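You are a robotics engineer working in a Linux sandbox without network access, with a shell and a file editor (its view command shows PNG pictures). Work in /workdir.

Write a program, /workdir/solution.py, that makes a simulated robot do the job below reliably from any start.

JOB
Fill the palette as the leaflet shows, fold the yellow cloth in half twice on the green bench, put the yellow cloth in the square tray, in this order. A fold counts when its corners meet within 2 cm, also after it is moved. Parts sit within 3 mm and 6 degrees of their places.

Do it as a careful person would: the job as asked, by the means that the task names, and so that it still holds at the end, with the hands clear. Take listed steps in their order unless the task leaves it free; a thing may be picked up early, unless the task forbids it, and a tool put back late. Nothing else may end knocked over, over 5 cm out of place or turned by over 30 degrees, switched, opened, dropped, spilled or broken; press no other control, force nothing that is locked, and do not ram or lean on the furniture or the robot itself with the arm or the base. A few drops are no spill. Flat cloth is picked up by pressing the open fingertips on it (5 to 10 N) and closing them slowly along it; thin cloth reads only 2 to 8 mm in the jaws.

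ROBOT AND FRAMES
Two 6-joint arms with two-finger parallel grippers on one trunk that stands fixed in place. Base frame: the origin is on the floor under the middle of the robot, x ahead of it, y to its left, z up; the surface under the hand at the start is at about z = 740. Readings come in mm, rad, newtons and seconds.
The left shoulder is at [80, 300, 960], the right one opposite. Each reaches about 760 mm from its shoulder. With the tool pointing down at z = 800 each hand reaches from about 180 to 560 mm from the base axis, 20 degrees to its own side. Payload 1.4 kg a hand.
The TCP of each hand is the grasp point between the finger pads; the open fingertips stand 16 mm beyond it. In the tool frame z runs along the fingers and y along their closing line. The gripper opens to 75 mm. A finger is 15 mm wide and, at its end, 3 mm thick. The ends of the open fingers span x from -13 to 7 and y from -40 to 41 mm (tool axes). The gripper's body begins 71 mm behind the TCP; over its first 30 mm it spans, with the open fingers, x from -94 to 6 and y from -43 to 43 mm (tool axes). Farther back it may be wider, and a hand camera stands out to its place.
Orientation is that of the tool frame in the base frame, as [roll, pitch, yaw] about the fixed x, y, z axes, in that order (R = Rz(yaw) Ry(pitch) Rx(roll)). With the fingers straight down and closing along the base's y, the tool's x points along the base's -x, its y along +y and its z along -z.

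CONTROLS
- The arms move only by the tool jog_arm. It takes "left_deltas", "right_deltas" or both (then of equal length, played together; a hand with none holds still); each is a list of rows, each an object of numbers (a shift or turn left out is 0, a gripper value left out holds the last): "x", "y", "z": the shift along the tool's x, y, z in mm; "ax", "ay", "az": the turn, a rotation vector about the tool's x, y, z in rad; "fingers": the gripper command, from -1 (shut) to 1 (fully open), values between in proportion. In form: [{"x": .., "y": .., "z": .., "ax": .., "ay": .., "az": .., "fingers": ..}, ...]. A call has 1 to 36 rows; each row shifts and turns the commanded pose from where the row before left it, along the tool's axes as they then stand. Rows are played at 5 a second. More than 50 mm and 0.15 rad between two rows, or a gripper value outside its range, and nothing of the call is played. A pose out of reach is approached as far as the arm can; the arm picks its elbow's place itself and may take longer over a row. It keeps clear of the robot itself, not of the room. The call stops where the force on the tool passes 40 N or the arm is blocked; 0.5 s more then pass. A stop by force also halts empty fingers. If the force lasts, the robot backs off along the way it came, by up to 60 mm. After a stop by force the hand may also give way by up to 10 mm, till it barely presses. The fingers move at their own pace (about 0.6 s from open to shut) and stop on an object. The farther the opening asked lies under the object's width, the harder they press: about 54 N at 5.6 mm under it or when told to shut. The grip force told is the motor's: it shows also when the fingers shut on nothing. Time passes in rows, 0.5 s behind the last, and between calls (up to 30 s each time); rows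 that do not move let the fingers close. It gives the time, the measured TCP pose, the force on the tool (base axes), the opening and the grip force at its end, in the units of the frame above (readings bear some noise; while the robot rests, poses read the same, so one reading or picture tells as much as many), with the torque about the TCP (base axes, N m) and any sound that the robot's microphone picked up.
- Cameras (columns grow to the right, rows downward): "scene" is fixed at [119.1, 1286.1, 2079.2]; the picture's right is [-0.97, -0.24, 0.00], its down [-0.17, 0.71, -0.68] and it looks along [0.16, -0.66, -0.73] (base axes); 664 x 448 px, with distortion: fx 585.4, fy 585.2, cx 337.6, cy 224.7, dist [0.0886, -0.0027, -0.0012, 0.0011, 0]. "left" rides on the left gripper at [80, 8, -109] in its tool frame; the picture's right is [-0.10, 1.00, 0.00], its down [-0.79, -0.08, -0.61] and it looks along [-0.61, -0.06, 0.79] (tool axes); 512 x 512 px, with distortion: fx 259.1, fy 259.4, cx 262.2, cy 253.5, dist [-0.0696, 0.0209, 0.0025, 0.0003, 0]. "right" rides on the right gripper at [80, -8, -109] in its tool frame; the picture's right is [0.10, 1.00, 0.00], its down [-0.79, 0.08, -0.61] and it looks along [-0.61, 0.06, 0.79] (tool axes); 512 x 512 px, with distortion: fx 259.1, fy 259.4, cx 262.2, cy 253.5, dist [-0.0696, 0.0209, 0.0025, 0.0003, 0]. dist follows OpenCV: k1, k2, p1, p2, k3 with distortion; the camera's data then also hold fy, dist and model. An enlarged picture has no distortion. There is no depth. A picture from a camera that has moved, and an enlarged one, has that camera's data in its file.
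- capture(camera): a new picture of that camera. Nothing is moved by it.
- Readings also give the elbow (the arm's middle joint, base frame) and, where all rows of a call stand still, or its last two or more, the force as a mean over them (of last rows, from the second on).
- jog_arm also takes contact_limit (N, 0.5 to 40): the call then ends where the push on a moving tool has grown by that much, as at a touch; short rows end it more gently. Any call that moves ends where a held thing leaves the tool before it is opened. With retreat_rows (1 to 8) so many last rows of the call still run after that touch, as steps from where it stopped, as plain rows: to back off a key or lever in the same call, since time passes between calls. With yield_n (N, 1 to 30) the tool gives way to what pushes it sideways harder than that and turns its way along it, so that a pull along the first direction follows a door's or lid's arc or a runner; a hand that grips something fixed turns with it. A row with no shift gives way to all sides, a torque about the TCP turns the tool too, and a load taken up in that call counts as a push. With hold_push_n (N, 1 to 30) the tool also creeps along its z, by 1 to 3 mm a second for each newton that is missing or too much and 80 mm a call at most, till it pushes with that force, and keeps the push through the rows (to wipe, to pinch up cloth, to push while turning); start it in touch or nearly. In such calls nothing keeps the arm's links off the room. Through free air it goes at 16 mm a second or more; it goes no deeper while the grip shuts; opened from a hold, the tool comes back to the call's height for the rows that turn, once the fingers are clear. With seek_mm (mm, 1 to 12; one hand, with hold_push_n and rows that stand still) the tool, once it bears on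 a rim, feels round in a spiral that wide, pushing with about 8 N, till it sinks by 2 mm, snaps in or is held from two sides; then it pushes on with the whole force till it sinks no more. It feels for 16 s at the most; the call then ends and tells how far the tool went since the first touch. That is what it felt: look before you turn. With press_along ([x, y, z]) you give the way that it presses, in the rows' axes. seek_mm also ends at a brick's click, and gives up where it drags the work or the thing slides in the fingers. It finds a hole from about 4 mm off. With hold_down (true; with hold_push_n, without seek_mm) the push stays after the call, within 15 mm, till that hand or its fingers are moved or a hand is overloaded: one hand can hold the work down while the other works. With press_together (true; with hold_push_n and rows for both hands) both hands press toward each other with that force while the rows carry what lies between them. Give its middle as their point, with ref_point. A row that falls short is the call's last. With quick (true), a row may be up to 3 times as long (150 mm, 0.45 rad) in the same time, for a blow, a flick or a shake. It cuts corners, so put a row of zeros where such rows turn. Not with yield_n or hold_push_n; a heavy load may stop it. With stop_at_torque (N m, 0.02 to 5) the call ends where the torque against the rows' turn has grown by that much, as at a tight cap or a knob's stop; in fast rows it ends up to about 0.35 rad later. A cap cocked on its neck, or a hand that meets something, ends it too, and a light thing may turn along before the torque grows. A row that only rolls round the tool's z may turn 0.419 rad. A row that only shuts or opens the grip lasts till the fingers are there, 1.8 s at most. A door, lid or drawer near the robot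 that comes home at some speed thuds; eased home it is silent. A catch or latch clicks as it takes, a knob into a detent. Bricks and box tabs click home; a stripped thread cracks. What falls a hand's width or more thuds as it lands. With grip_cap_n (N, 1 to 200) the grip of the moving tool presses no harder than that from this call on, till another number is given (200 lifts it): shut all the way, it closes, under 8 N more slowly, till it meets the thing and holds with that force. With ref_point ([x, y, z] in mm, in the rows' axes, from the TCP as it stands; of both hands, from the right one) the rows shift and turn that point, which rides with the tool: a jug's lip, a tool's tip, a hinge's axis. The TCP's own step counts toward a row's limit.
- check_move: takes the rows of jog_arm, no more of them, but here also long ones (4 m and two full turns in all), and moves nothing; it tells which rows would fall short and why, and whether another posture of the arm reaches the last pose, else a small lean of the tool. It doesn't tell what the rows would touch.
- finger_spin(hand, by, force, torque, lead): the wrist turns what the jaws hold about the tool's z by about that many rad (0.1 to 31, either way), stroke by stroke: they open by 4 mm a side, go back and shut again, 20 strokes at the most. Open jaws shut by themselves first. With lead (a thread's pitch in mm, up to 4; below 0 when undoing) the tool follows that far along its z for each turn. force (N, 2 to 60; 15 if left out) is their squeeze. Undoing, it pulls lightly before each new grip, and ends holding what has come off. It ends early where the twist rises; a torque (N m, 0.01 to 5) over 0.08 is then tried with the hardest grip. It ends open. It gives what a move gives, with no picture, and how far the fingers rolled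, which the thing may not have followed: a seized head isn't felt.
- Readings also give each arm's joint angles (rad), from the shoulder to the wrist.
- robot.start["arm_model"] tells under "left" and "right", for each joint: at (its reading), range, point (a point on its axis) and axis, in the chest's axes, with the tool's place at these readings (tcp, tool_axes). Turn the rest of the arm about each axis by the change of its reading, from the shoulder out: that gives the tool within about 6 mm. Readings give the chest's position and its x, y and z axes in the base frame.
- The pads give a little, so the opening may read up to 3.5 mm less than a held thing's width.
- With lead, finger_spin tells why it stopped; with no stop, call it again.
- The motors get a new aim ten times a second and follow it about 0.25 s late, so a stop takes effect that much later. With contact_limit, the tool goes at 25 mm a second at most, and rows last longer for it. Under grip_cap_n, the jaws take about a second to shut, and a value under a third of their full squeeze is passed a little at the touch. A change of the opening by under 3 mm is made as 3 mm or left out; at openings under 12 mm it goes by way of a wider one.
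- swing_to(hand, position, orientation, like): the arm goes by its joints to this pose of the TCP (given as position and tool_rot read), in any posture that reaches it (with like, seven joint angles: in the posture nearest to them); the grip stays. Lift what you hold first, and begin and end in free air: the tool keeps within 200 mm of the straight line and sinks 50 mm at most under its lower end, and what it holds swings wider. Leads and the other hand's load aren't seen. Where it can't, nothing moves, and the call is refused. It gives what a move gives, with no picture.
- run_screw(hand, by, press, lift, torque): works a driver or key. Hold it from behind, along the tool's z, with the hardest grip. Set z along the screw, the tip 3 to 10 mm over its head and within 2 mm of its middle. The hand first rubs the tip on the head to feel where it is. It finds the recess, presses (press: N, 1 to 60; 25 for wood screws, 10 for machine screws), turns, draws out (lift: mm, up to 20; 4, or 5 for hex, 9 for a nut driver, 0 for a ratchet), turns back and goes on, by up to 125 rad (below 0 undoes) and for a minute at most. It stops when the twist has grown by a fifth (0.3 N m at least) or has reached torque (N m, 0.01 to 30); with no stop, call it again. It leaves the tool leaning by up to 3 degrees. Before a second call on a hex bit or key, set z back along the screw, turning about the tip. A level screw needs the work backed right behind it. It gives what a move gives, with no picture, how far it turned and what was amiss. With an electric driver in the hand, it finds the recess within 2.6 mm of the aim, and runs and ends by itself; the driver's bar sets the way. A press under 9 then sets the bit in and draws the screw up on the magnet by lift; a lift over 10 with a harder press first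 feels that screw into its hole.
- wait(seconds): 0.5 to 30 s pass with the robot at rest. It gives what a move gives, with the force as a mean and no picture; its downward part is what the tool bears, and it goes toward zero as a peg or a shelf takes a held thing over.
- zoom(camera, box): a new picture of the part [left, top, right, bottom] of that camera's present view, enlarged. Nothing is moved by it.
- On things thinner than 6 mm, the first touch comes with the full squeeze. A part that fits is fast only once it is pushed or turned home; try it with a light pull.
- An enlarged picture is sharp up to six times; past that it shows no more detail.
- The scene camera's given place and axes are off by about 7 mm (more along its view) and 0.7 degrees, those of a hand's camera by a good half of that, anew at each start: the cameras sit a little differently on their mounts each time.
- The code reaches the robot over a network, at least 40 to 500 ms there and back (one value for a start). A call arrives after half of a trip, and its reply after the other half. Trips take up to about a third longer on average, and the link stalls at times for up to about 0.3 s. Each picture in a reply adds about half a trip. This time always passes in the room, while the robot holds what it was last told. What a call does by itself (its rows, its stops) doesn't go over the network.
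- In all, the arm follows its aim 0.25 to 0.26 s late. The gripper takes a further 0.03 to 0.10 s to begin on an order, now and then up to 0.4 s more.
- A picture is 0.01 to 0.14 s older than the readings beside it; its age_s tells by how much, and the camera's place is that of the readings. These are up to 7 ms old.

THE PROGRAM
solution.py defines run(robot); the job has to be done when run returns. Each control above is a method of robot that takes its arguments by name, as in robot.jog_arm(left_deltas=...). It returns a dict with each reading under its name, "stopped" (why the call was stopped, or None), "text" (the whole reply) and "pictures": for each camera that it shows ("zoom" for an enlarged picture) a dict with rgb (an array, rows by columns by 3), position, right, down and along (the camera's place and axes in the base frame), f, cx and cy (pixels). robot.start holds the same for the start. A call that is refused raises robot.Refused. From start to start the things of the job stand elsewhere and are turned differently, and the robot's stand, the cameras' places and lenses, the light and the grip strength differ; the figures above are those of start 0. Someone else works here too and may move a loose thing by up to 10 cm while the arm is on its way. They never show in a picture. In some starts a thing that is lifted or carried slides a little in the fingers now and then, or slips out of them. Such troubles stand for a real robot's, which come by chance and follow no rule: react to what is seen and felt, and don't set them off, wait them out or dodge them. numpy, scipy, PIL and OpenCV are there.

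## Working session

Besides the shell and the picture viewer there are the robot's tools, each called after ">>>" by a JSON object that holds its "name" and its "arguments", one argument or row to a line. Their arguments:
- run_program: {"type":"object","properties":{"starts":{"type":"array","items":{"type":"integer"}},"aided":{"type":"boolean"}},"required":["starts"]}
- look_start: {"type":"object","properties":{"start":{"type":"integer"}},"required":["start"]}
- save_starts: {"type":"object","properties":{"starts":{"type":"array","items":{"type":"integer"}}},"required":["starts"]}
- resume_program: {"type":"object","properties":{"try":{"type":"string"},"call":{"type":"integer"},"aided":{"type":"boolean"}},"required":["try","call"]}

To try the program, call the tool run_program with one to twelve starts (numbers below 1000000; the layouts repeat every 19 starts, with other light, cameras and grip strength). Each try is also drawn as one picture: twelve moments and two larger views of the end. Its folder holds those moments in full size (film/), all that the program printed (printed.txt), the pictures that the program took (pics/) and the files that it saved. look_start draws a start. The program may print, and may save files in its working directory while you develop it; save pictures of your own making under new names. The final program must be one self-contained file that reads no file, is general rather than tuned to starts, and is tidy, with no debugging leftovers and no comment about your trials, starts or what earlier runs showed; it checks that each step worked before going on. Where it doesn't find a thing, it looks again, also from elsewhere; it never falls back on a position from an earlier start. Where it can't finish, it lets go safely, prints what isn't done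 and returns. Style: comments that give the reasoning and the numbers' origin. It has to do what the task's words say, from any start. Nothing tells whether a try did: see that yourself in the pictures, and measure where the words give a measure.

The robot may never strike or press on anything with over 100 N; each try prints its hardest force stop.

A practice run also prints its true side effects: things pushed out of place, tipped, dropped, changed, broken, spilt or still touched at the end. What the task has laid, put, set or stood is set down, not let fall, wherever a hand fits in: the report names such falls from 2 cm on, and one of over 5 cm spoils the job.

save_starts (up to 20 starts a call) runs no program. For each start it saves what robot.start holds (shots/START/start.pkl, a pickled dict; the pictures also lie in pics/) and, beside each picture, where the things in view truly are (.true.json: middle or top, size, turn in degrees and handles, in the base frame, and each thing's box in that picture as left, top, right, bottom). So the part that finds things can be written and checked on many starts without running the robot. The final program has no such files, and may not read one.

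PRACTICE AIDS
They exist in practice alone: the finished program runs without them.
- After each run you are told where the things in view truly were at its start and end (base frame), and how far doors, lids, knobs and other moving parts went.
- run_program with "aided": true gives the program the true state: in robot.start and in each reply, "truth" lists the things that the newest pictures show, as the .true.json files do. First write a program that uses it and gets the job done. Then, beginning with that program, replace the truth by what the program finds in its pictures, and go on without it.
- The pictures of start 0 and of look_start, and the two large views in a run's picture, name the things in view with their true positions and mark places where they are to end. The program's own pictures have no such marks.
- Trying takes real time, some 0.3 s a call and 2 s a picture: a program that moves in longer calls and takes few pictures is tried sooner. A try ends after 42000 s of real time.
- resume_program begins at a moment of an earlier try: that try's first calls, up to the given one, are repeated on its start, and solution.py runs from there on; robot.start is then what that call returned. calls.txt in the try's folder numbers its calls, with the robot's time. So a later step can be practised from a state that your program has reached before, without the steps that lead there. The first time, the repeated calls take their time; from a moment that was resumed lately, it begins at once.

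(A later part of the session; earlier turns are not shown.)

View /workdir/v/sc0.png

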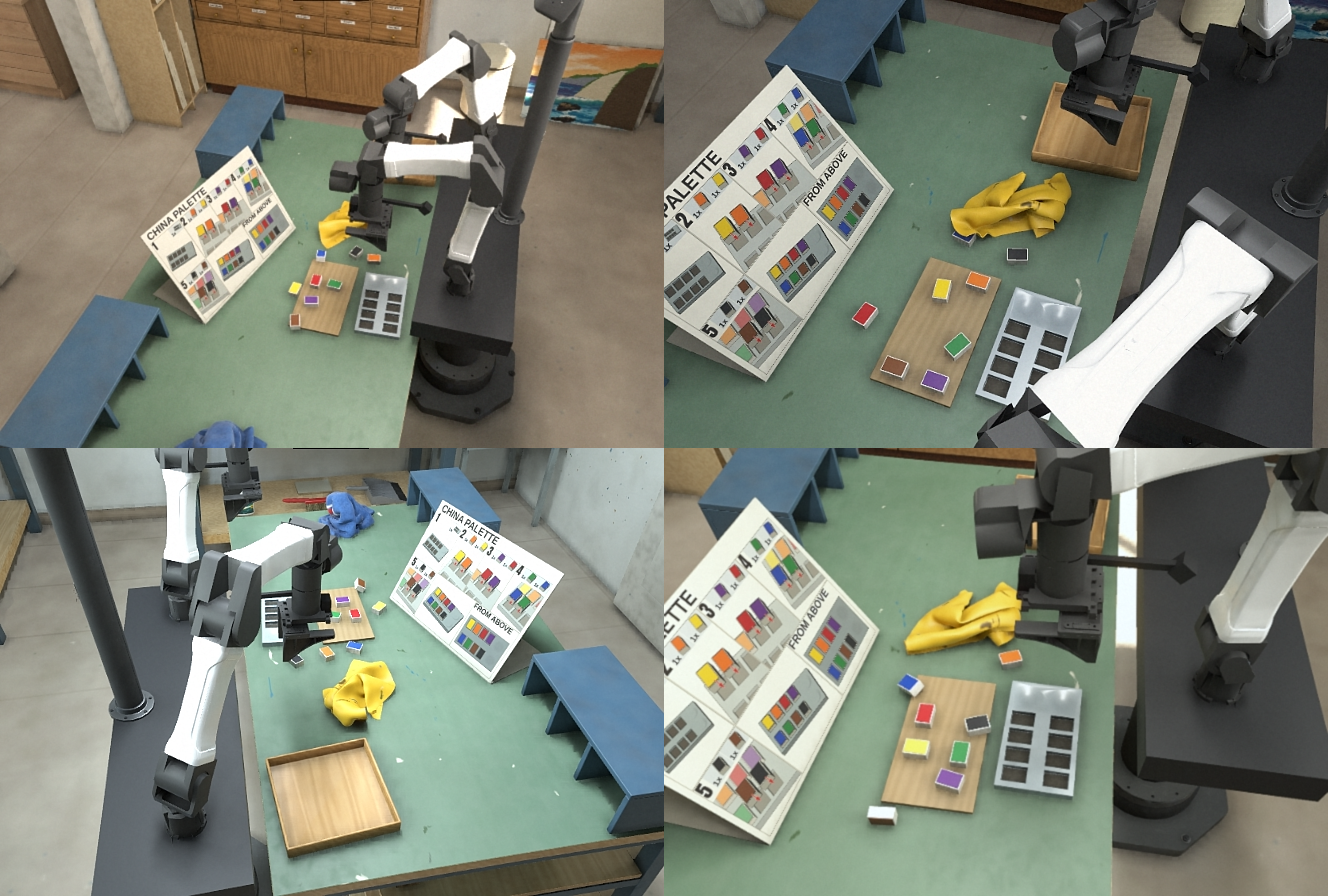

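View /workdir/v/sc1.png

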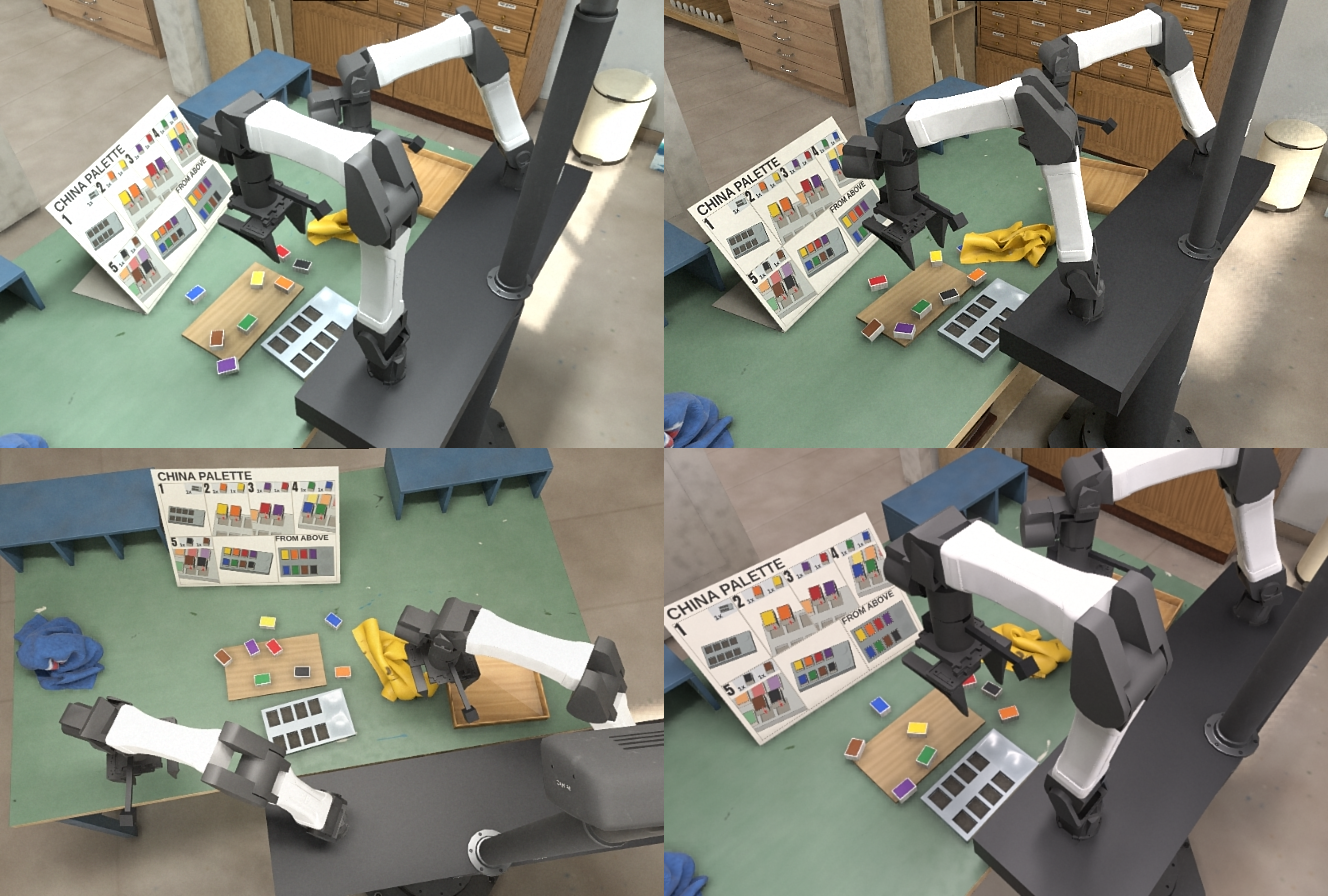

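View /workdir/v/sc2.png

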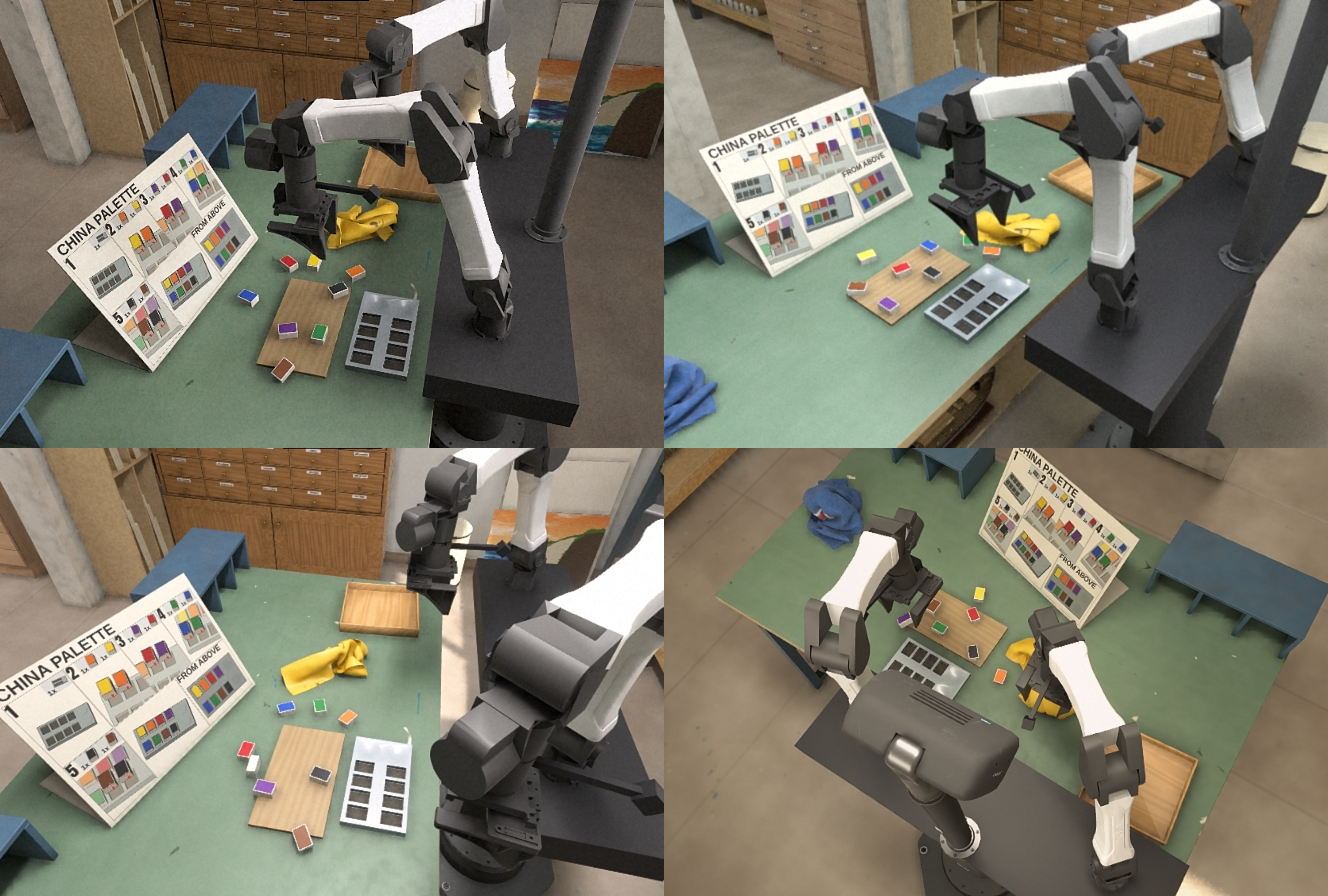

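View /workdir/v/sc3.png

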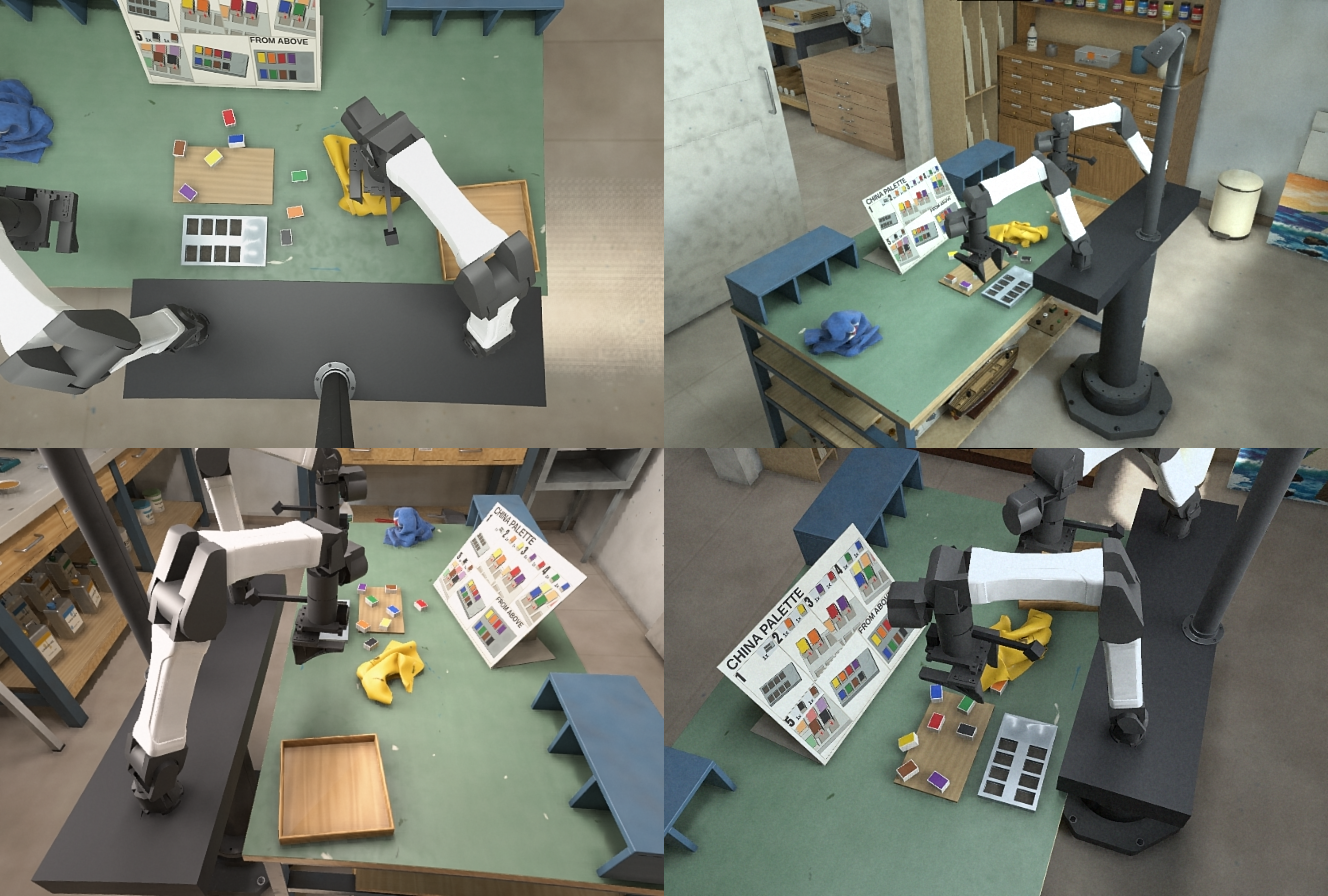

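View /workdir/v/sc4.png

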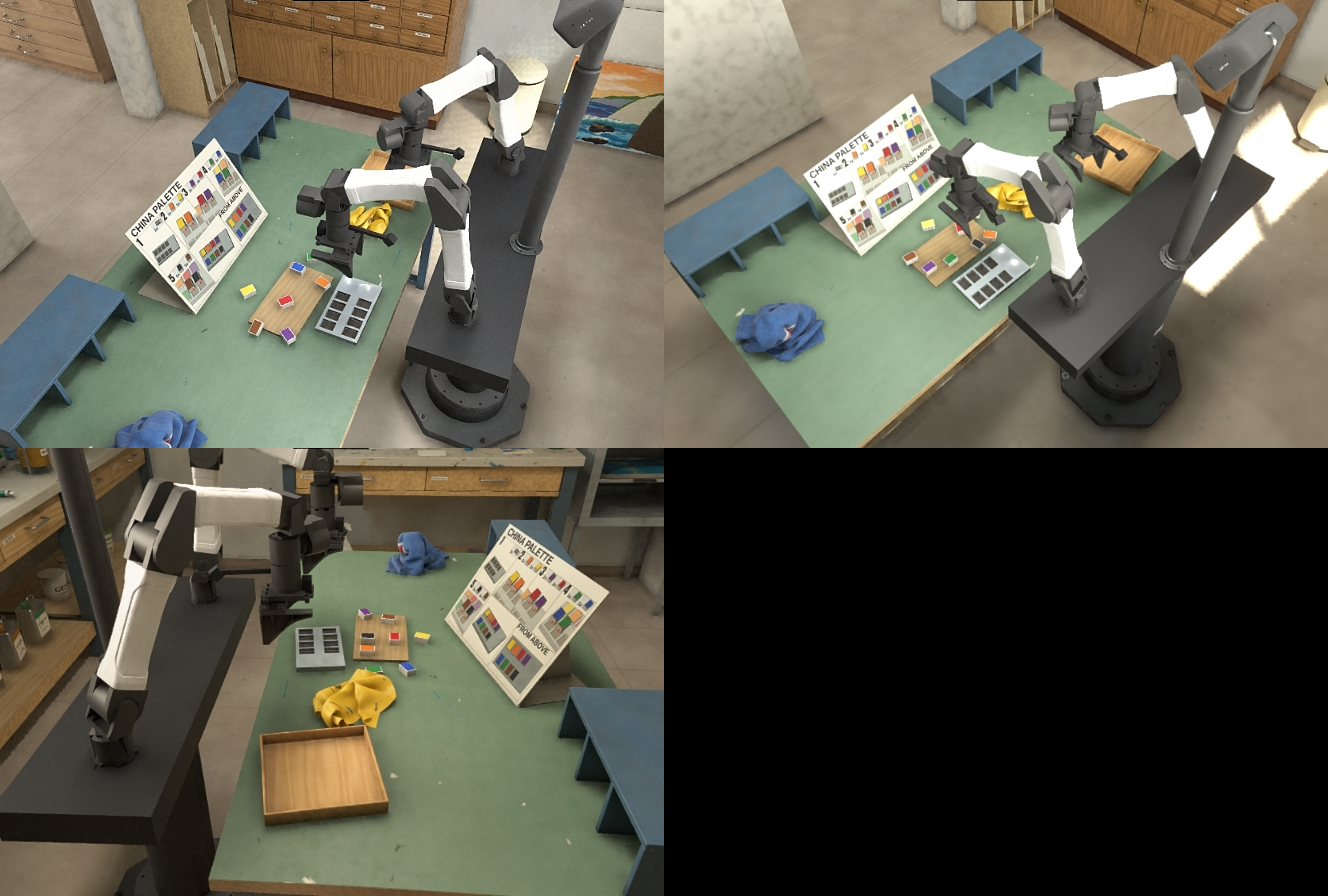

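```bash
cd /workdir; python3 -c "
import json,pickle
for i in range(19):
    T={}
    for c in ['scene','left','right']:
        for t in json.load(open(f'shots/{i}/pics/000_{c}.true.json'))['things']:
            T[(t['name'],'top' in t)]=t
    d=pickle.load(open(f'shots/{i}/start.pkl','rb'))
    print('==',i,'L',d['left_position'],'R',d['right_position'],'scene',d['pictures']['scene']['position'],d['pictures']['scene']['f'],d['pictures']['scene']['rgb'].shape, d['pictures']['left']['f'],d['pictures']['left']['rgb'].shape)
    s=''
    for (n,tp),t in T.items():
        if 'paint pan' in n: s+=' %s%s y%d t%d;'%(n[:3],[int(x) for x in t['centre']],t['yaw'],t['tilt'])
    print(s)
    s=''
    for (n,tp),t in T.items():
        if 'paint pan' in n: pass
        elif 'cloth' in n: s+=' %s %s own%s open %s top %s;'%(n,t.get('centre'),t.get('own_corners'),t.get('lies_open'),t.get('top_z'))
        elif n=='square tray' and not tp: pass
        else: s+=' %s %s %s y%s;'%(n,t.get('centre',t.get('top')),t['size'] if i<2 else '',t.get('yaw'))
    print(s.replace('.0',''))
"
```

```text
== 0 L [260.7, 295.1, 996.9] R [271.4, -24.7, 958.0] scene [ 119.1 1286.1 2079.2] 585.4 (448, 664, 3) 259.1 (512, 512, 3)
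 yel[501, 333, 749] y176 t0; ora[309, 170, 749] y100 t0; red[450, 298, 758] y0 t0; pur[443, 368, 758] y105 t0; blu[463, 200, 755] y-171 t19; gre[395, 299, 758] y86 t0; bro[467, 443, 758] y19 t0; bla[366, 158, 749] y-22 t0;
 china palette [254, 324, 748] [200, 120, 16] y-87; yellow cloth [393, 13, 759] own[[321, 6, 741], [405, -57, 741], [456, -59, 741], [457, 156, 741]] open 0.27 top 791; green bench [550, 250, 740] [1380, 800] y-90; square tray [305, -291, 745] [208, 208] y-82; pan board [415, 330, 744] [240, 140, 9] y-90;
== 1 L [186.8, 626.1, 959.7] R [272.6, 12.2, 957.2] scene [ 231.2  720.7 1631.1] 554.2 (448, 664, 3) 259.1 (512, 512, 3)
 yel[484, 322, 758] y-170 t0; ora[430, 285, 758] y-90 t0; red[592, 405, 749] y-10 t0; pur[430, 474, 758] y-90 t0; blu[493, 197, 749] y-100 t0; gre[419, 408, 758] y-27 t0; bro[500, 474, 758] y-90 t0; bla[384, 206, 749] y108 t0;
 china palette [305, 370, 748] [200, 120, 16] y-90; yellow cloth [409, 96, 759] own[[344, 115, 741], [392, 9, 741], [441, 2, 741], [482, 211, 775]] open 0.27 top 796; green bench [600, 300, 740] [1380, 800] y-90; square tray [333, -149, 745] [208, 208] y-85; pan board [465, 380, 744] [240, 140, 9] y-90;
== 2 L [201.3, 618.7, 959.1] R [270.0, 35.6, 957.8] scene [ 196.8 -908.5 1724.9] 585.4 (448, 664, 3) 259.1 (512, 512, 3)
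 yel[577, 383, 749] y132 t0; ora[397, 215, 749] y-163 t0; red[500, 348, 758] y0 t0; pur[479, 419, 758] y-91 t0; blu[472, 226, 749] y-121 t0; gre[441, 356, 758] y65 t0; bro[548, 498, 754] y169 t29; bla[314, 205, 749] y27 t0;
 china palette [308, 375, 748]  y-95; yellow cloth [431, 45, 760] own[[369, 46, 741], [443, -25, 741], [477, -25, 741], [461, 190, 741]] open 0.28 top 801; green bench [600, 300, 740]  y-90; square tray [325, -214, 745]  y-85; pan board [465, 380, 744]  y-90;
== 3 L [256.2, 343.0, 995.4] R [271.4, 27.9, 958.7] scene [ 306.4  839.1 1536.7] 565.3 (448, 664, 3) 259.1 (512, 512, 3)
 yel[500, 411, 758] y-90 t0; ora[378, 204, 749] y113 t0; red[500, 348, 758] y0 t0; pur[437, 459, 758] y-100 t0; blu[539, 290, 757] y59 t24; gre[430, 411, 758] y0 t0; bro[524, 524, 753] y-38 t90; bla[412, 355, 758] y-69 t0;
 china palette [309, 355, 748]  y-91; yellow cloth [451, 120, 758] own[[390, 145, 741], [445, 54, 741], [492, 32, 741], [565, 212, 741]] open 0.25 top 791; green bench [600, 300, 740]  y-90; square tray [329, -214, 745]  y-93; pan board [465, 380, 744]  y-90;
== 4 L [280.8, 276.3, 1028.8] R [273.3, -15.9, 958.1] scene [-176.6  801.2 1748.2] 585.4 (448, 664, 3) 259.1 (512, 512, 3)
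 yel[438, 207, 758] y-149 t0; ora[380, 185, 758] y-90 t0; red[449, 107, 749] y-100 t0; pur[349, 408, 756] y135 t20; blu[530, 308, 749] y-5 t0; gre[380, 311, 758] y0 t0; bro[406, 375, 758] y38 t0; bla[384, 113, 749] y-75 t0;
 china palette [256, 243, 748]  y-97; yellow cloth [333, -68, 763] own[[260, -47, 741], [304, -156, 741], [362, -157, 741], [400, 37, 742]] open 0.24 top 808; green bench [550, 200, 740]  y-90; square tray [307, -304, 745]  y-88; pan board [415, 280, 744]  y-90;
== 5 L [325.0, 432.5, 957.5] R [271.6, 19.7, 958.6] scene [-269.  1026.2 1644.9] 585.4 (448, 664, 3) 259.1 (512, 512, 3)
 yel[462, 268, 758] y-134 t0; ora[346, 264, 758] y-5 t0; red[519, 400, 749] y-32 t0; pur[366, 477, 758] y-63 t0; blu[434, 193, 749] y163 t0; gre[380, 411, 758] y0 t0; bro[422, 510, 755] y173 t20; bla[356, 349, 758] y-28 t0;
 china palette [253, 338, 748]  y-92; yellow cloth [343, 103, 761] own[[262, 130, 741], [328, 41, 741], [386, 19, 741], [416, 233, 741]] open 0.26 top 803; green bench [550, 300, 740]  y-90; square tray [299, -238, 745]  y-75; pan board [415, 380, 744]  y-90; palette leaflet [706, 423, 873]  y-79;
== 6 L [192.8, 626.9, 959.8] R [269.6, 39.8, 957.8] scene [ -72.7  301.  2096.7] 585.4 (448, 664, 3) 259.1 (512, 512, 3)
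 yel[583, 380, 749] y164 t0; ora[419, 216, 749] y-5 t0; red[509, 373, 758] y118 t0; pur[517, 426, 758] y-71 t0; blu[560, 216, 749] y-49 t0; gre[430, 411, 758] y0 t0; bro[503, 499, 758] y125 t0; bla[433, 314, 758] y170 t0;
 china palette [308, 319, 748]  y-83; yellow cloth [404, 81, 760] own[[336, 107, 741], [390, 15, 741], [444, -7, 741], [530, 174, 741]] open 0.25 top 796; green bench [600, 300, 740]  y-90; square tray [339, -134, 745]  y-94; pan board [465, 380, 744]  y-90;
== 7 L [254.1, 304.1, 1026.1] R [272.4, 3.5, 958.0] scene [ -59.   612.3 1625.9] 499.2 (448, 664, 3) 259.1 (512, 512, 3)
 yel[425, 325, 758] y-51 t0; ora[317, 171, 749] y-30 t0; red[441, 168, 749] y-30 t0; pur[347, 429, 758] y177 t0; blu[531, 336, 749] y86 t0; gre[367, 355, 758] y16 t0; bro[484, 436, 758] y-150 t0; bla[384, 149, 749] y-83 t0;
 china palette [255, 320, 748]  y-90; yellow cloth [395, 17, 760] own[[338, 48, 741], [375, -58, 741], [427, -63, 742], [515, 122, 741]] open 0.28 top 802; green bench [550, 250, 740]  y-90; square tray [301, -227, 745]  y-81; pan board [413, 334, 744]  y-91;
== 8 L [375.7, 243.9, 957.7] R [270.9, -39.1, 990.8] scene [ 168.9 1050.7 1687.2] 585.4 (448, 664, 3) 259.1 (512, 512, 3)
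 yel[446, 102, 749] y180 t0; ora[346, 114, 749] y-44 t0; red[503, 118, 749] y56 t0; pur[445, 316, 758] y-69 t0; blu[558, 241, 749] y-107 t0; gre[380, 311, 758] y0 t0; bro[427, 408, 756] y155 t20; bla[371, 184, 758] y-48 t0;
 china palette [255, 270, 748]  y-90; yellow cloth [355, -61, 761] own[[290, -44, 741], [344, -129, 741], [399, -145, 741], [397, 47, 770]] open 0.23 top 796; green bench [550, 200, 740]  y-90; square tray [298, -308, 745]  y-89; pan board [415, 280, 744]  y-90; palette leaflet [731, 235, 873]  y-99;
== 9 L [318.7, 343.2, 958.7] R [272.7, -8.1, 958.2] scene [-237.3 1002.1 1612.9] 585.4 (448, 664, 3) 259.1 (512, 512, 3)
 yel[645, 393, 749] y-19 t0; ora[433, 200, 749] y-57 t0; red[541, 381, 758] y-19 t0; pur[480, 474, 758] y-90 t0; blu[550, 285, 758] y-90 t0; gre[502, 204, 749] y-137 t0; bro[569, 480, 758] y-53 t0; bla[480, 348, 758] y-90 t0;
 china palette [354, 339, 748]  y-90; yellow cloth [432, 95, 759] own[[364, 108, 741], [425, 18, 741], [474, 13, 741], [548, 186, 743]] open 0.24 top 791; green bench [650, 300, 740]  y-90; square tray [395, -236, 745]  y-99; pan board [515, 380, 744]  y-90;
== 10 L [208.4, 515.4, 1011.7] R [269.0, -44.7, 958.2] scene [ 364.1  830.5 1509.9] 441.4 (448, 664, 3) 259.1 (512, 512, 3)
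 yel[613, 333, 753] y-176 t90; ora[447, 168, 749] y-30 t0; red[640, 296, 749] y178 t0; pur[573, 380, 758] y86 t0; blu[591, 165, 749] y-60 t0; gre[516, 146, 749] y19 t0; bro[479, 460, 755] y32 t18; bla[474, 332, 758] y-102 t0;
 china palette [360, 318, 748]  y-90; yellow cloth [508, -8, 766] own[[425, -3, 741], [488, -82, 741], [539, -84, 741], [587, 113, 741]] open 0.24 top 817; green bench [650, 250, 740]  y-90; square tray [422, -273, 745]  y-86;
== 11 L [275.2, 367.3, 989.6] R [273.0, -8.9, 958.4] scene [-113.9 -162.6 2109.5] 566.1 (448, 664, 3) 259.1 (512, 512, 3)
 yel[528, 331, 749] y113 t0; ora[349, 150, 749] y103 t0; red[461, 307, 758] y-37 t0; pur[352, 457, 756] y-125 t23; gre[380, 361, 758] y0 t0; bro[426, 413, 758] y-90 t0; bla[367, 246, 758] y-49 t0;
 china palette [255, 320, 748]  y-90; yellow cloth [393, 42, 760] own[[321, 43, 741], [400, -27, 741], [454, -37, 741], [414, 174, 741]] open 0.28 top 796; green bench [550, 250, 740]  y-90; square tray [295, -272, 745]  y-85; pan board [415, 330, 744]  y-90;
== 12 L [224.8, 497.9, 1020.3] R [324.9, -78.9, 958.3] scene [ 181.5    3.6 1857.2] 459.7 (448, 664, 3) 259.1 (512, 512, 3)
 yel[454, 303, 758] y-136 t0; ora[328, 104, 749] y-169 t0; red[557, 272, 749] y106 t0; pur[368, 359, 758] y-37 t0; blu[499, 251, 753] y-172 t25; gre[416, 96, 749] y-173 t0; bro[475, 384, 758] y85 t0; bla[265, 123, 749] y-82 t0;
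 china palette [255, 270, 748]  y-90; yellow cloth [399, -57, 758] own[[338, -26, 741], [393, -121, 741], [434, -146, 741], [507, 41, 742]] open 0.25 top 793; green bench [550, 200, 740]  y-90; square tray [292, -349, 745]  y-83; pan board [415, 280, 744]  y-90;
== 13 L [185.8, 630.1, 960.4] R [270.0, 36.3, 978.0] scene [-688.9 1747.3 2006. ] 585.4 (448, 664, 3) 259.1 (512, 512, 3)
 yel[546, 397, 749] y-39 t0; ora[370, 258, 749] y-64 t0; red[481, 353, 758] y84 t0; pur[380, 524, 758] y-90 t0; blu[437, 274, 749] y174 t0; gre[389, 447, 758] y32 t0; bro[450, 524, 758] y-90 t0; bla[306, 261, 749] y117 t0;
 china palette [255, 420, 748]  y-90; yellow cloth [414, 134, 762] own[[350, 165, 741], [386, 59, 741], [440, 40, 741], [502, 245, 741]] open 0.27 top 802; green bench [550, 350, 740]  y-90; square tray [283, -150, 745]  y-87; pan board [415, 430, 744]  y-90;
== 14 L [263.0, 377.9, 958.4] R [273.0, 4.5, 957.5] scene [ 382.3 -612.9 1511.1] 390.9 (448, 664, 3) 259.1 (512, 512, 3)
 yel[477, 335, 758] y-20 t0; ora[409, 321, 758] y-132 t0; red[595, 449, 749] y-150 t0; pur[403, 521, 758] y-8 t0; blu[503, 401, 758] y39 t0; gre[436, 452, 758] y-143 t0; bro[500, 524, 758] y-90 t0; bla[434, 251, 749] y-42 t0;
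 china palette [305, 358, 748]  y-90; yellow cloth [472, 133, 760] own[[409, 143, 741], [489, 73, 741], [540, 74, 741], [497, 280, 742]] open 0.28 top 794; green bench [600, 350, 740]  y-90; square tray [352, -205, 745]  y-82; pan board [465, 430, 744]  y-90;
== 15 L [320.3, 379.6, 1025.5] R [270.8, 33.1, 980.3] scene [ 129.7  905.5 1870.9] 585.4 (448, 664, 3) 259.1 (512, 512, 3)
 yel[490, 409, 757] y120 t23; ora[352, 209, 749] y170 t0; red[450, 348, 758] y0 t0; pur[395, 475, 758] y-107 t0; blu[477, 278, 758] y24 t0; gre[403, 286, 758] y-10 t0; bro[464, 471, 758] y147 t0; bla[380, 348, 758] y-90 t0;
 china palette [254, 374, 748]  y-88; yellow cloth [345, 78, 758] own[[277, 91, 741], [349, 11, 741], [414, 2, 741], [381, 234, 748]] open 0.32 top 800; green bench [550, 300, 740]  y-90; square tray [303, -166, 745]  y-74; pan board [415, 380, 744]  y-90; palette leaflet [702, 286, 873]  y-98;
== 16 L [341.3, 315.7, 958.0] R [270.8, -37.6, 958.2] scene [  25.7 1199.2 2081.6] 585.4 (448, 664, 3) 259.1 (512, 512, 3)
 yel[643, 360, 749] y142 t0; ora[454, 265, 758] y-107 t0; red[525, 361, 758] y-42 t0; pur[473, 458, 758] y-123 t0; blu[543, 240, 758] y-95 t0; gre[520, 179, 749] y113 t0; bro[563, 464, 755] y175 t21; bla[448, 165, 749] y49 t0;
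 china palette [355, 309, 748]  y-91; yellow cloth [425, -11, 760] own[[358, 8, 741], [421, -82, 741], [465, -92, 741], [516, 102, 744]] open 0.23 top 802; green bench [650, 250, 740]  y-90; square tray [412, -235, 745]  y-93; pan board [516, 337, 744]  y-95;
== 17 L [344.1, 359.4, 958.7] R [271.8, 5.3, 958.3] scene [-371.   932.4 2218. ] 585.4 (448, 664, 3) 259.1 (512, 512, 3)
 yel[580, 375, 749] y-27 t0; ora[412, 269, 758] y-54 t0; red[497, 315, 758] y63 t0; pur[452, 475, 758] y-3 t0; blu[514, 245, 754] y-35 t15; gre[430, 411, 758] y0 t0; bro[518, 493, 758] y167 t0; bla[412, 319, 758] y-81 t0;
 china palette [309, 359, 748]  y-91; yellow cloth [447, 95, 759] own[[380, 107, 741], [446, 21, 741], [498, 16, 741], [501, 206, 755]] open 0.24 top 794; green bench [600, 300, 740]  y-90; square tray [351, -249, 745]  y-79; pan board [465, 380, 744]  y-90; palette leaflet [754, 392, 873]  y-83;
== 18 L [324.1, 319.0, 958.7] R [272.7, -9.7, 958.1] scene [  484.3 -1035.8  1524.3] 585.4 (448, 664, 3) 259.1 (512, 512, 3)
 yel[624, 324, 749] y-107 t0; ora[480, 235, 758] y-90 t0; red[550, 298, 758] y0 t0; pur[471, 434, 758] y26 t0; blu[580, 169, 749] y-150 t0; gre[498, 151, 749] y-76 t0; bro[536, 407, 758] y83 t0; bla[480, 298, 758] y-90 t0;
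 china palette [355, 256, 748]  y-82; yellow cloth [439, 12, 759] own[[371, 11, 741], [442, -72, 741], [504, -55, 741], [457, 156, 754]] open 0.28 top 797; green bench [650, 250, 740]  y-90; square tray [397, -210, 745]  y-78; pan board [515, 330, 744]  y-90;
```

```bash
cd /workdir; python3 -c "
import cv2,numpy as np
for g,ids in enumerate([(0,3,5),(10,12,15)]):
    ims=[np.hstack([cv2.imread(f'shots/{i}/pics/000_{c}.png') for i in ids]) for c in ('left','right')]
    cv2.imwrite(f'v/h{g}.png',np.vstack(ims))
"
```

```text
(no output)
```

View /workdir/v/h0.png

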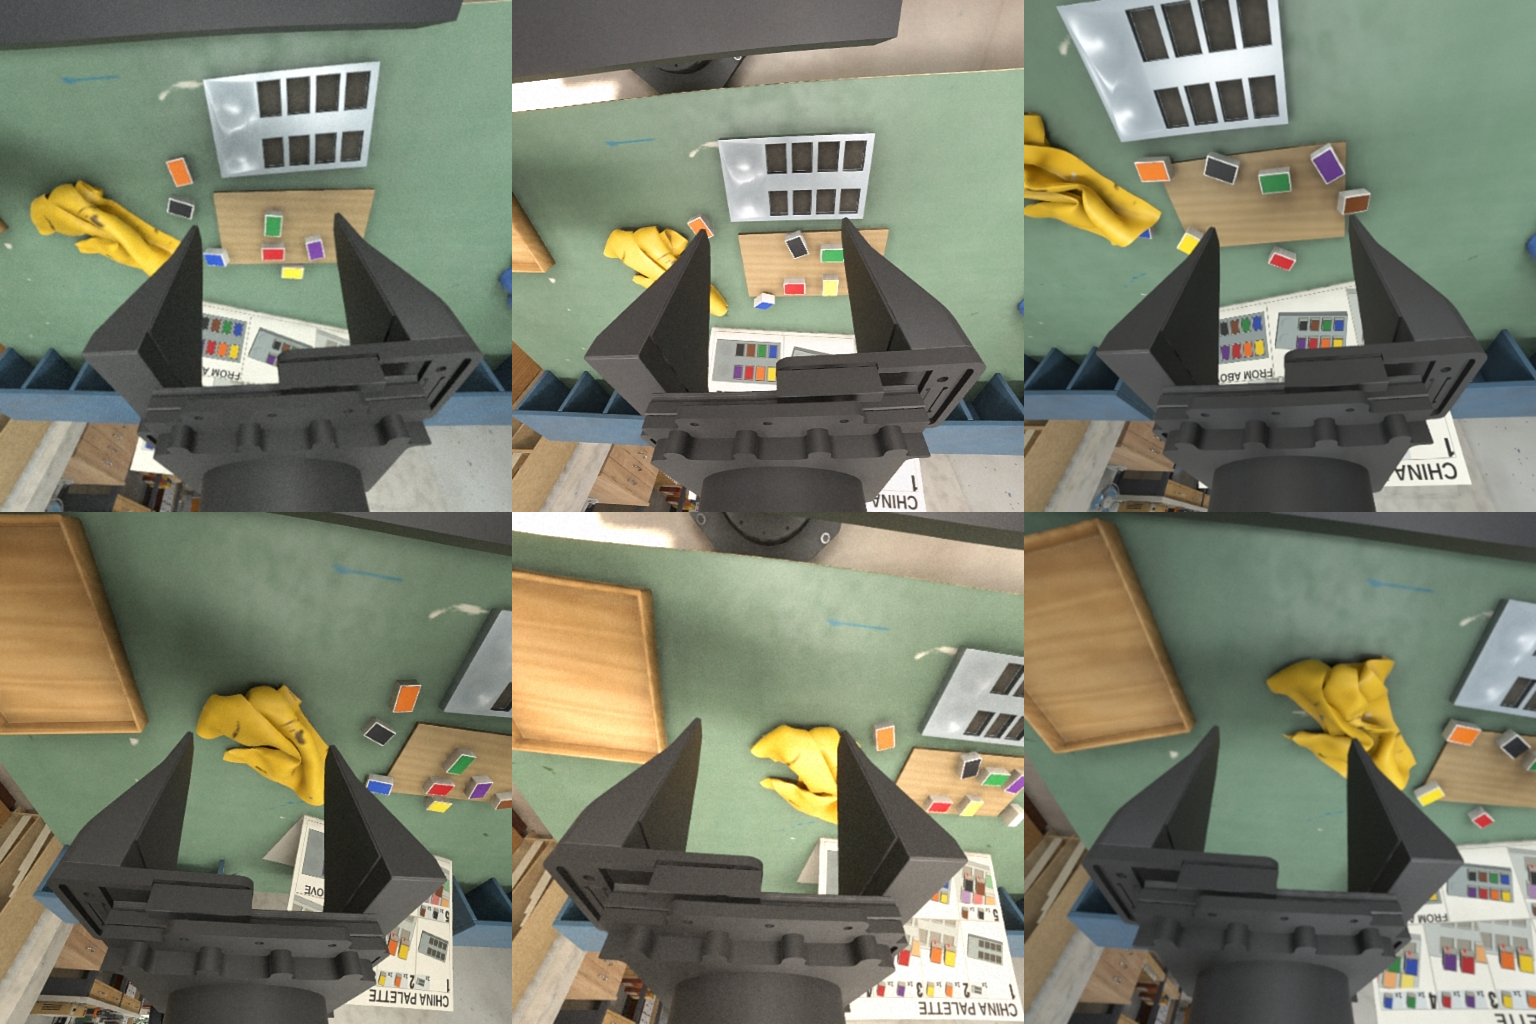

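```bash
cd /workdir; cat > solution.py <<'E'
import numpy as np, pickle
def run(robot):
    print(dir(robot))
    r=robot.zoom(camera='scene',box=[145,15,350,150])
    print(r['text']); print({k:v for k,v in r['pictures']['zoom'].items() if k!='rgb'}, r['pictures']['zoom']['rgb'].shape)
    r=robot.zoom(camera='scene',box=[265,80,345,140])
    r=robot.zoom(camera='scene',box=[200,160,370,310])
    r=robot.zoom(camera='right',box=[150,150,400,400])
    print(r['text']); print({k:v for k,v in r['pictures']['zoom'].items() if k!='rgb'}, r['pictures']['zoom']['rgb'].shape)
    r=robot.capture(camera='left')
    print(r)
    r=robot.jog_arm(left_deltas=[{'x':-20,'y':-30}]*5)
    print(r)
    r=robot.check_move(left_deltas=[{'x':-400,'y':-30}])
    print(r)
    r=robot.swing_to(hand='left',position=[300,320,900],orientation=[np.pi,0,np.pi])
    print(r)
    r=robot.zoom(camera='left',box=[0,0,512,512])
    print(r['text']); print({k:v for k,v in r['pictures']['zoom'].items() if k!='rgb'}, r['pictures']['zoom']['rgb'].shape)
    r=robot.zoom(camera='left',box=[130,0,450,220])
    print(r['text']); print({k:v for k,v in r['pictures']['zoom'].items() if k!='rgb'}, r['pictures']['zoom']['rgb'].shape)
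    print(robot.wait(seconds=0.5))
E
```

```text
(no output)
```

>>> {"name": "run_program", "arguments": {
  "starts": [6],
  "aided": true
}}

```text
start 6: the program ran to its end; ended at 7 s after 11 calls; force stops 0; side effects: none; picture: runs/003_start6/film.png
truly, at the start (base frame, mm): china palette middle [308.0, 319.0, 748.0], turned -83.0 degrees; yellow paint pan middle [583.0, 380.0, 749.0], turned 164.0 degrees; orange paint pan middle [419.0, 216.0, 749.0], turned -5.0 degrees; red paint pan middle [509.0, 373.0, 758.0], turned 118.0 degrees; purple paint pan middle [517.0, 426.0, 758.0], turned -71.0 degrees; blue paint pan middle [560.0, 216.0, 749.0], turned -49.0 degrees; green paint pan middle [430.0, 411.0, 758.0], turned 0.0 degrees; brown paint pan middle [503.0, 499.0, 758.0], turned 125.0 degrees; black paint pan middle [433.0, 314.0, 758.0], turned 170.0 degrees; yellow cloth middle [404.0, 81.0, 760.0], its own corners [[336.0, 107.0, 741.0], [390.0, 15.0, 741.0], [444.0, -7.0, 741.0], [530.0, 174.0, 741.0]], 25% lying open; green bench top [600.0, 300.0, 740.0], turned -90.0 degrees; square tray top [339.0, -134.0, 745.0], turned -94.0 degrees; square tray middle [339.0, -134.0, 755.0], turned -94.0 degrees; pan board middle [465.0, 380.0, 744.0], turned -90.0 degrees
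truly, at the end (base frame, mm): china palette middle [308.0, 319.0, 748.0], turned -83.0 degrees; yellow paint pan middle [583.0, 380.0, 749.0], turned 164.0 degrees; orange paint pan middle [419.0, 216.0, 749.0], turned -5.0 degrees; red paint pan middle [509.0, 373.0, 758.0], turned 118.0 degrees; purple paint pan middle [517.0, 426.0, 758.0], turned -71.0 degrees; blue paint pan middle [560.0, 216.0, 749.0], turned -49.0 degrees; green paint pan middle [430.0, 411.0, 758.0], turned 0.0 degrees; brown paint pan middle [503.0, 499.0, 758.0], turned 125.0 degrees; black paint pan middle [433.0, 314.0, 758.0], turned 170.0 degrees; yellow cloth middle [404.0, 81.0, 760.0], its own corners [[336.0, 107.0, 741.0], [390.0, 15.0, 741.0], [444.0, -7.0, 741.0], [530.0, 174.0, 741.0]], 25% lying open; square tray top [339.0, -134.0, 745.0], turned -94.0 degrees; pan board middle [465.0, 380.0, 744.0], turned -90.0 degrees; square tray middle [339.0, -134.0, 755.0], turned -94.0 degrees
-3.14], 'right_ft_force': [0.9, 0.9, -0.6], 'right_mean force': [0.19, 0.3, -0.11], 'right_ft_torque': [-0.02, -0.01, 0.0], 'right_gripper_width': 75.0, 'right_grip_force': 0.1, 'right_joint angles': [0.927, 0.618, 0.0, 1.103, 1.421, 1.566, 0.927], 'right_elbow': [164.1, -162.1, 1174.8], 'chest position': [0.0, -0.1, 960.0], 'chest axes': [[1.0, 0.0, 0.0], [0.0, 1.0, 0.0], [0.0, 0.0, 1.0]], 'truth': [{'name': 'china palette', 'centre': [308.0, 319.0, 748.0], 'size': [200.0, 120.0, 16.0], 'yaw': -83.0, 'tilt': 0, 'foot_top_z': [740.0, 756.0]}, {'name': 'yellow paint pan', 'centre': [583.0, 380.0, 749.0], 'size': [26.0, 38.0, 18.0], 'yaw': 164.0, 'tilt': 0, 'foot_top_z': [740.0, 758.0]}, {'name': 'orange paint pan', 'centre': [419.0, 216.0, 749.0], 'size': [26.0, 38.0, 18.0], 'yaw': -5.0, 'tilt':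 0, 'foot_top_z': [740.0, 758.0]}, {'name': 'red paint pan', 'centre': [509.0, 373.0, 758.0], 'size': [26.0, 38.0, 18.0], 'yaw': 118.0, 'tilt': 0, 'foot_top_z': [749.0, 767.0]}, {'name': 'purple paint pan', 'centre': [517.0, 426.0, 758.0], 'size': [26.0, 38.0, 18.0], 'yaw': -71.0, 'tilt': 0, 'foot_top_z': [749.0, 767.0]}, {'name': 'blue paint pan', 'centre': [560.0, 216.0, 749.0], 'size': [26.0, 38.0, 18.0], 'yaw': -49.0, 'tilt': 0, 'foot_top_z': [740.0, 758.0]}, {'name': 'green paint pan', 'centre': [430.0, 411.0, 758.0], 'size': [26.0, 38.0, 18.0], 'yaw': 0.0, 'tilt': 0, 'foot_top_z': [749.0, 767.0]}, {'name': 'brown paint pan', 'centre': [503.0, 499.0, 758.0], 'size': [26.0, 38.0, 18.0], 'yaw': 125.0, 'tilt': 0, 'foot_top_z': [749.0, 767.0]}, {'name': 'black paint pan', 'centre': [433.0, 314.0, 758.0], 'size': [26.0, 38.0, 18.0], 'yaw': 170.0, 'tilt': 0, 'foot_top_z': [749.0, 767.0]}, {'name': 'yellow cloth', 'centre': [404.0, 81.0, 760.0], 'corners': [[530.0, 111.0, 774.0], [530.0, 174.0, 741.0], [325.0, 109.0, 750.0], [367.0, -22.0, 745.0]], 'top_z': 796.0, 'own_corners': [[336.0, 107.0, 741.0], [390.0, 15.0, 741.0], [444.0, -7.0, 741.0], [530.0, 174.0, 741.0]], 'lies_open': 0.25}, {'name': 'green bench', 'top': [600.0, 300.0, 740.0], 'size': [1380.0, 800.0], 'yaw': -90.0}, {'name': 'square tray', 'top': [339.0, -134.0, 745.0], 'size': [208.0, 208.0], 'yaw': -94.0}, {'name': 'pan board', 'centre': [465.0, 380.0, 744.0], 'size': [240.0, 140.0, 9.0], 'yaw': -90.0, 'tilt': 0, 'foot_top_z': [740.0, 749.0]}, {'name': 'square tray', 'centre': [339.0, -134.0, 755.0], 'size': [220.0, 220.0, 30.0], 'yaw': -94.0, 'tilt': 0, 'foot_top_z': [740.0, 770.0]}], 'pictures': {}}
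```

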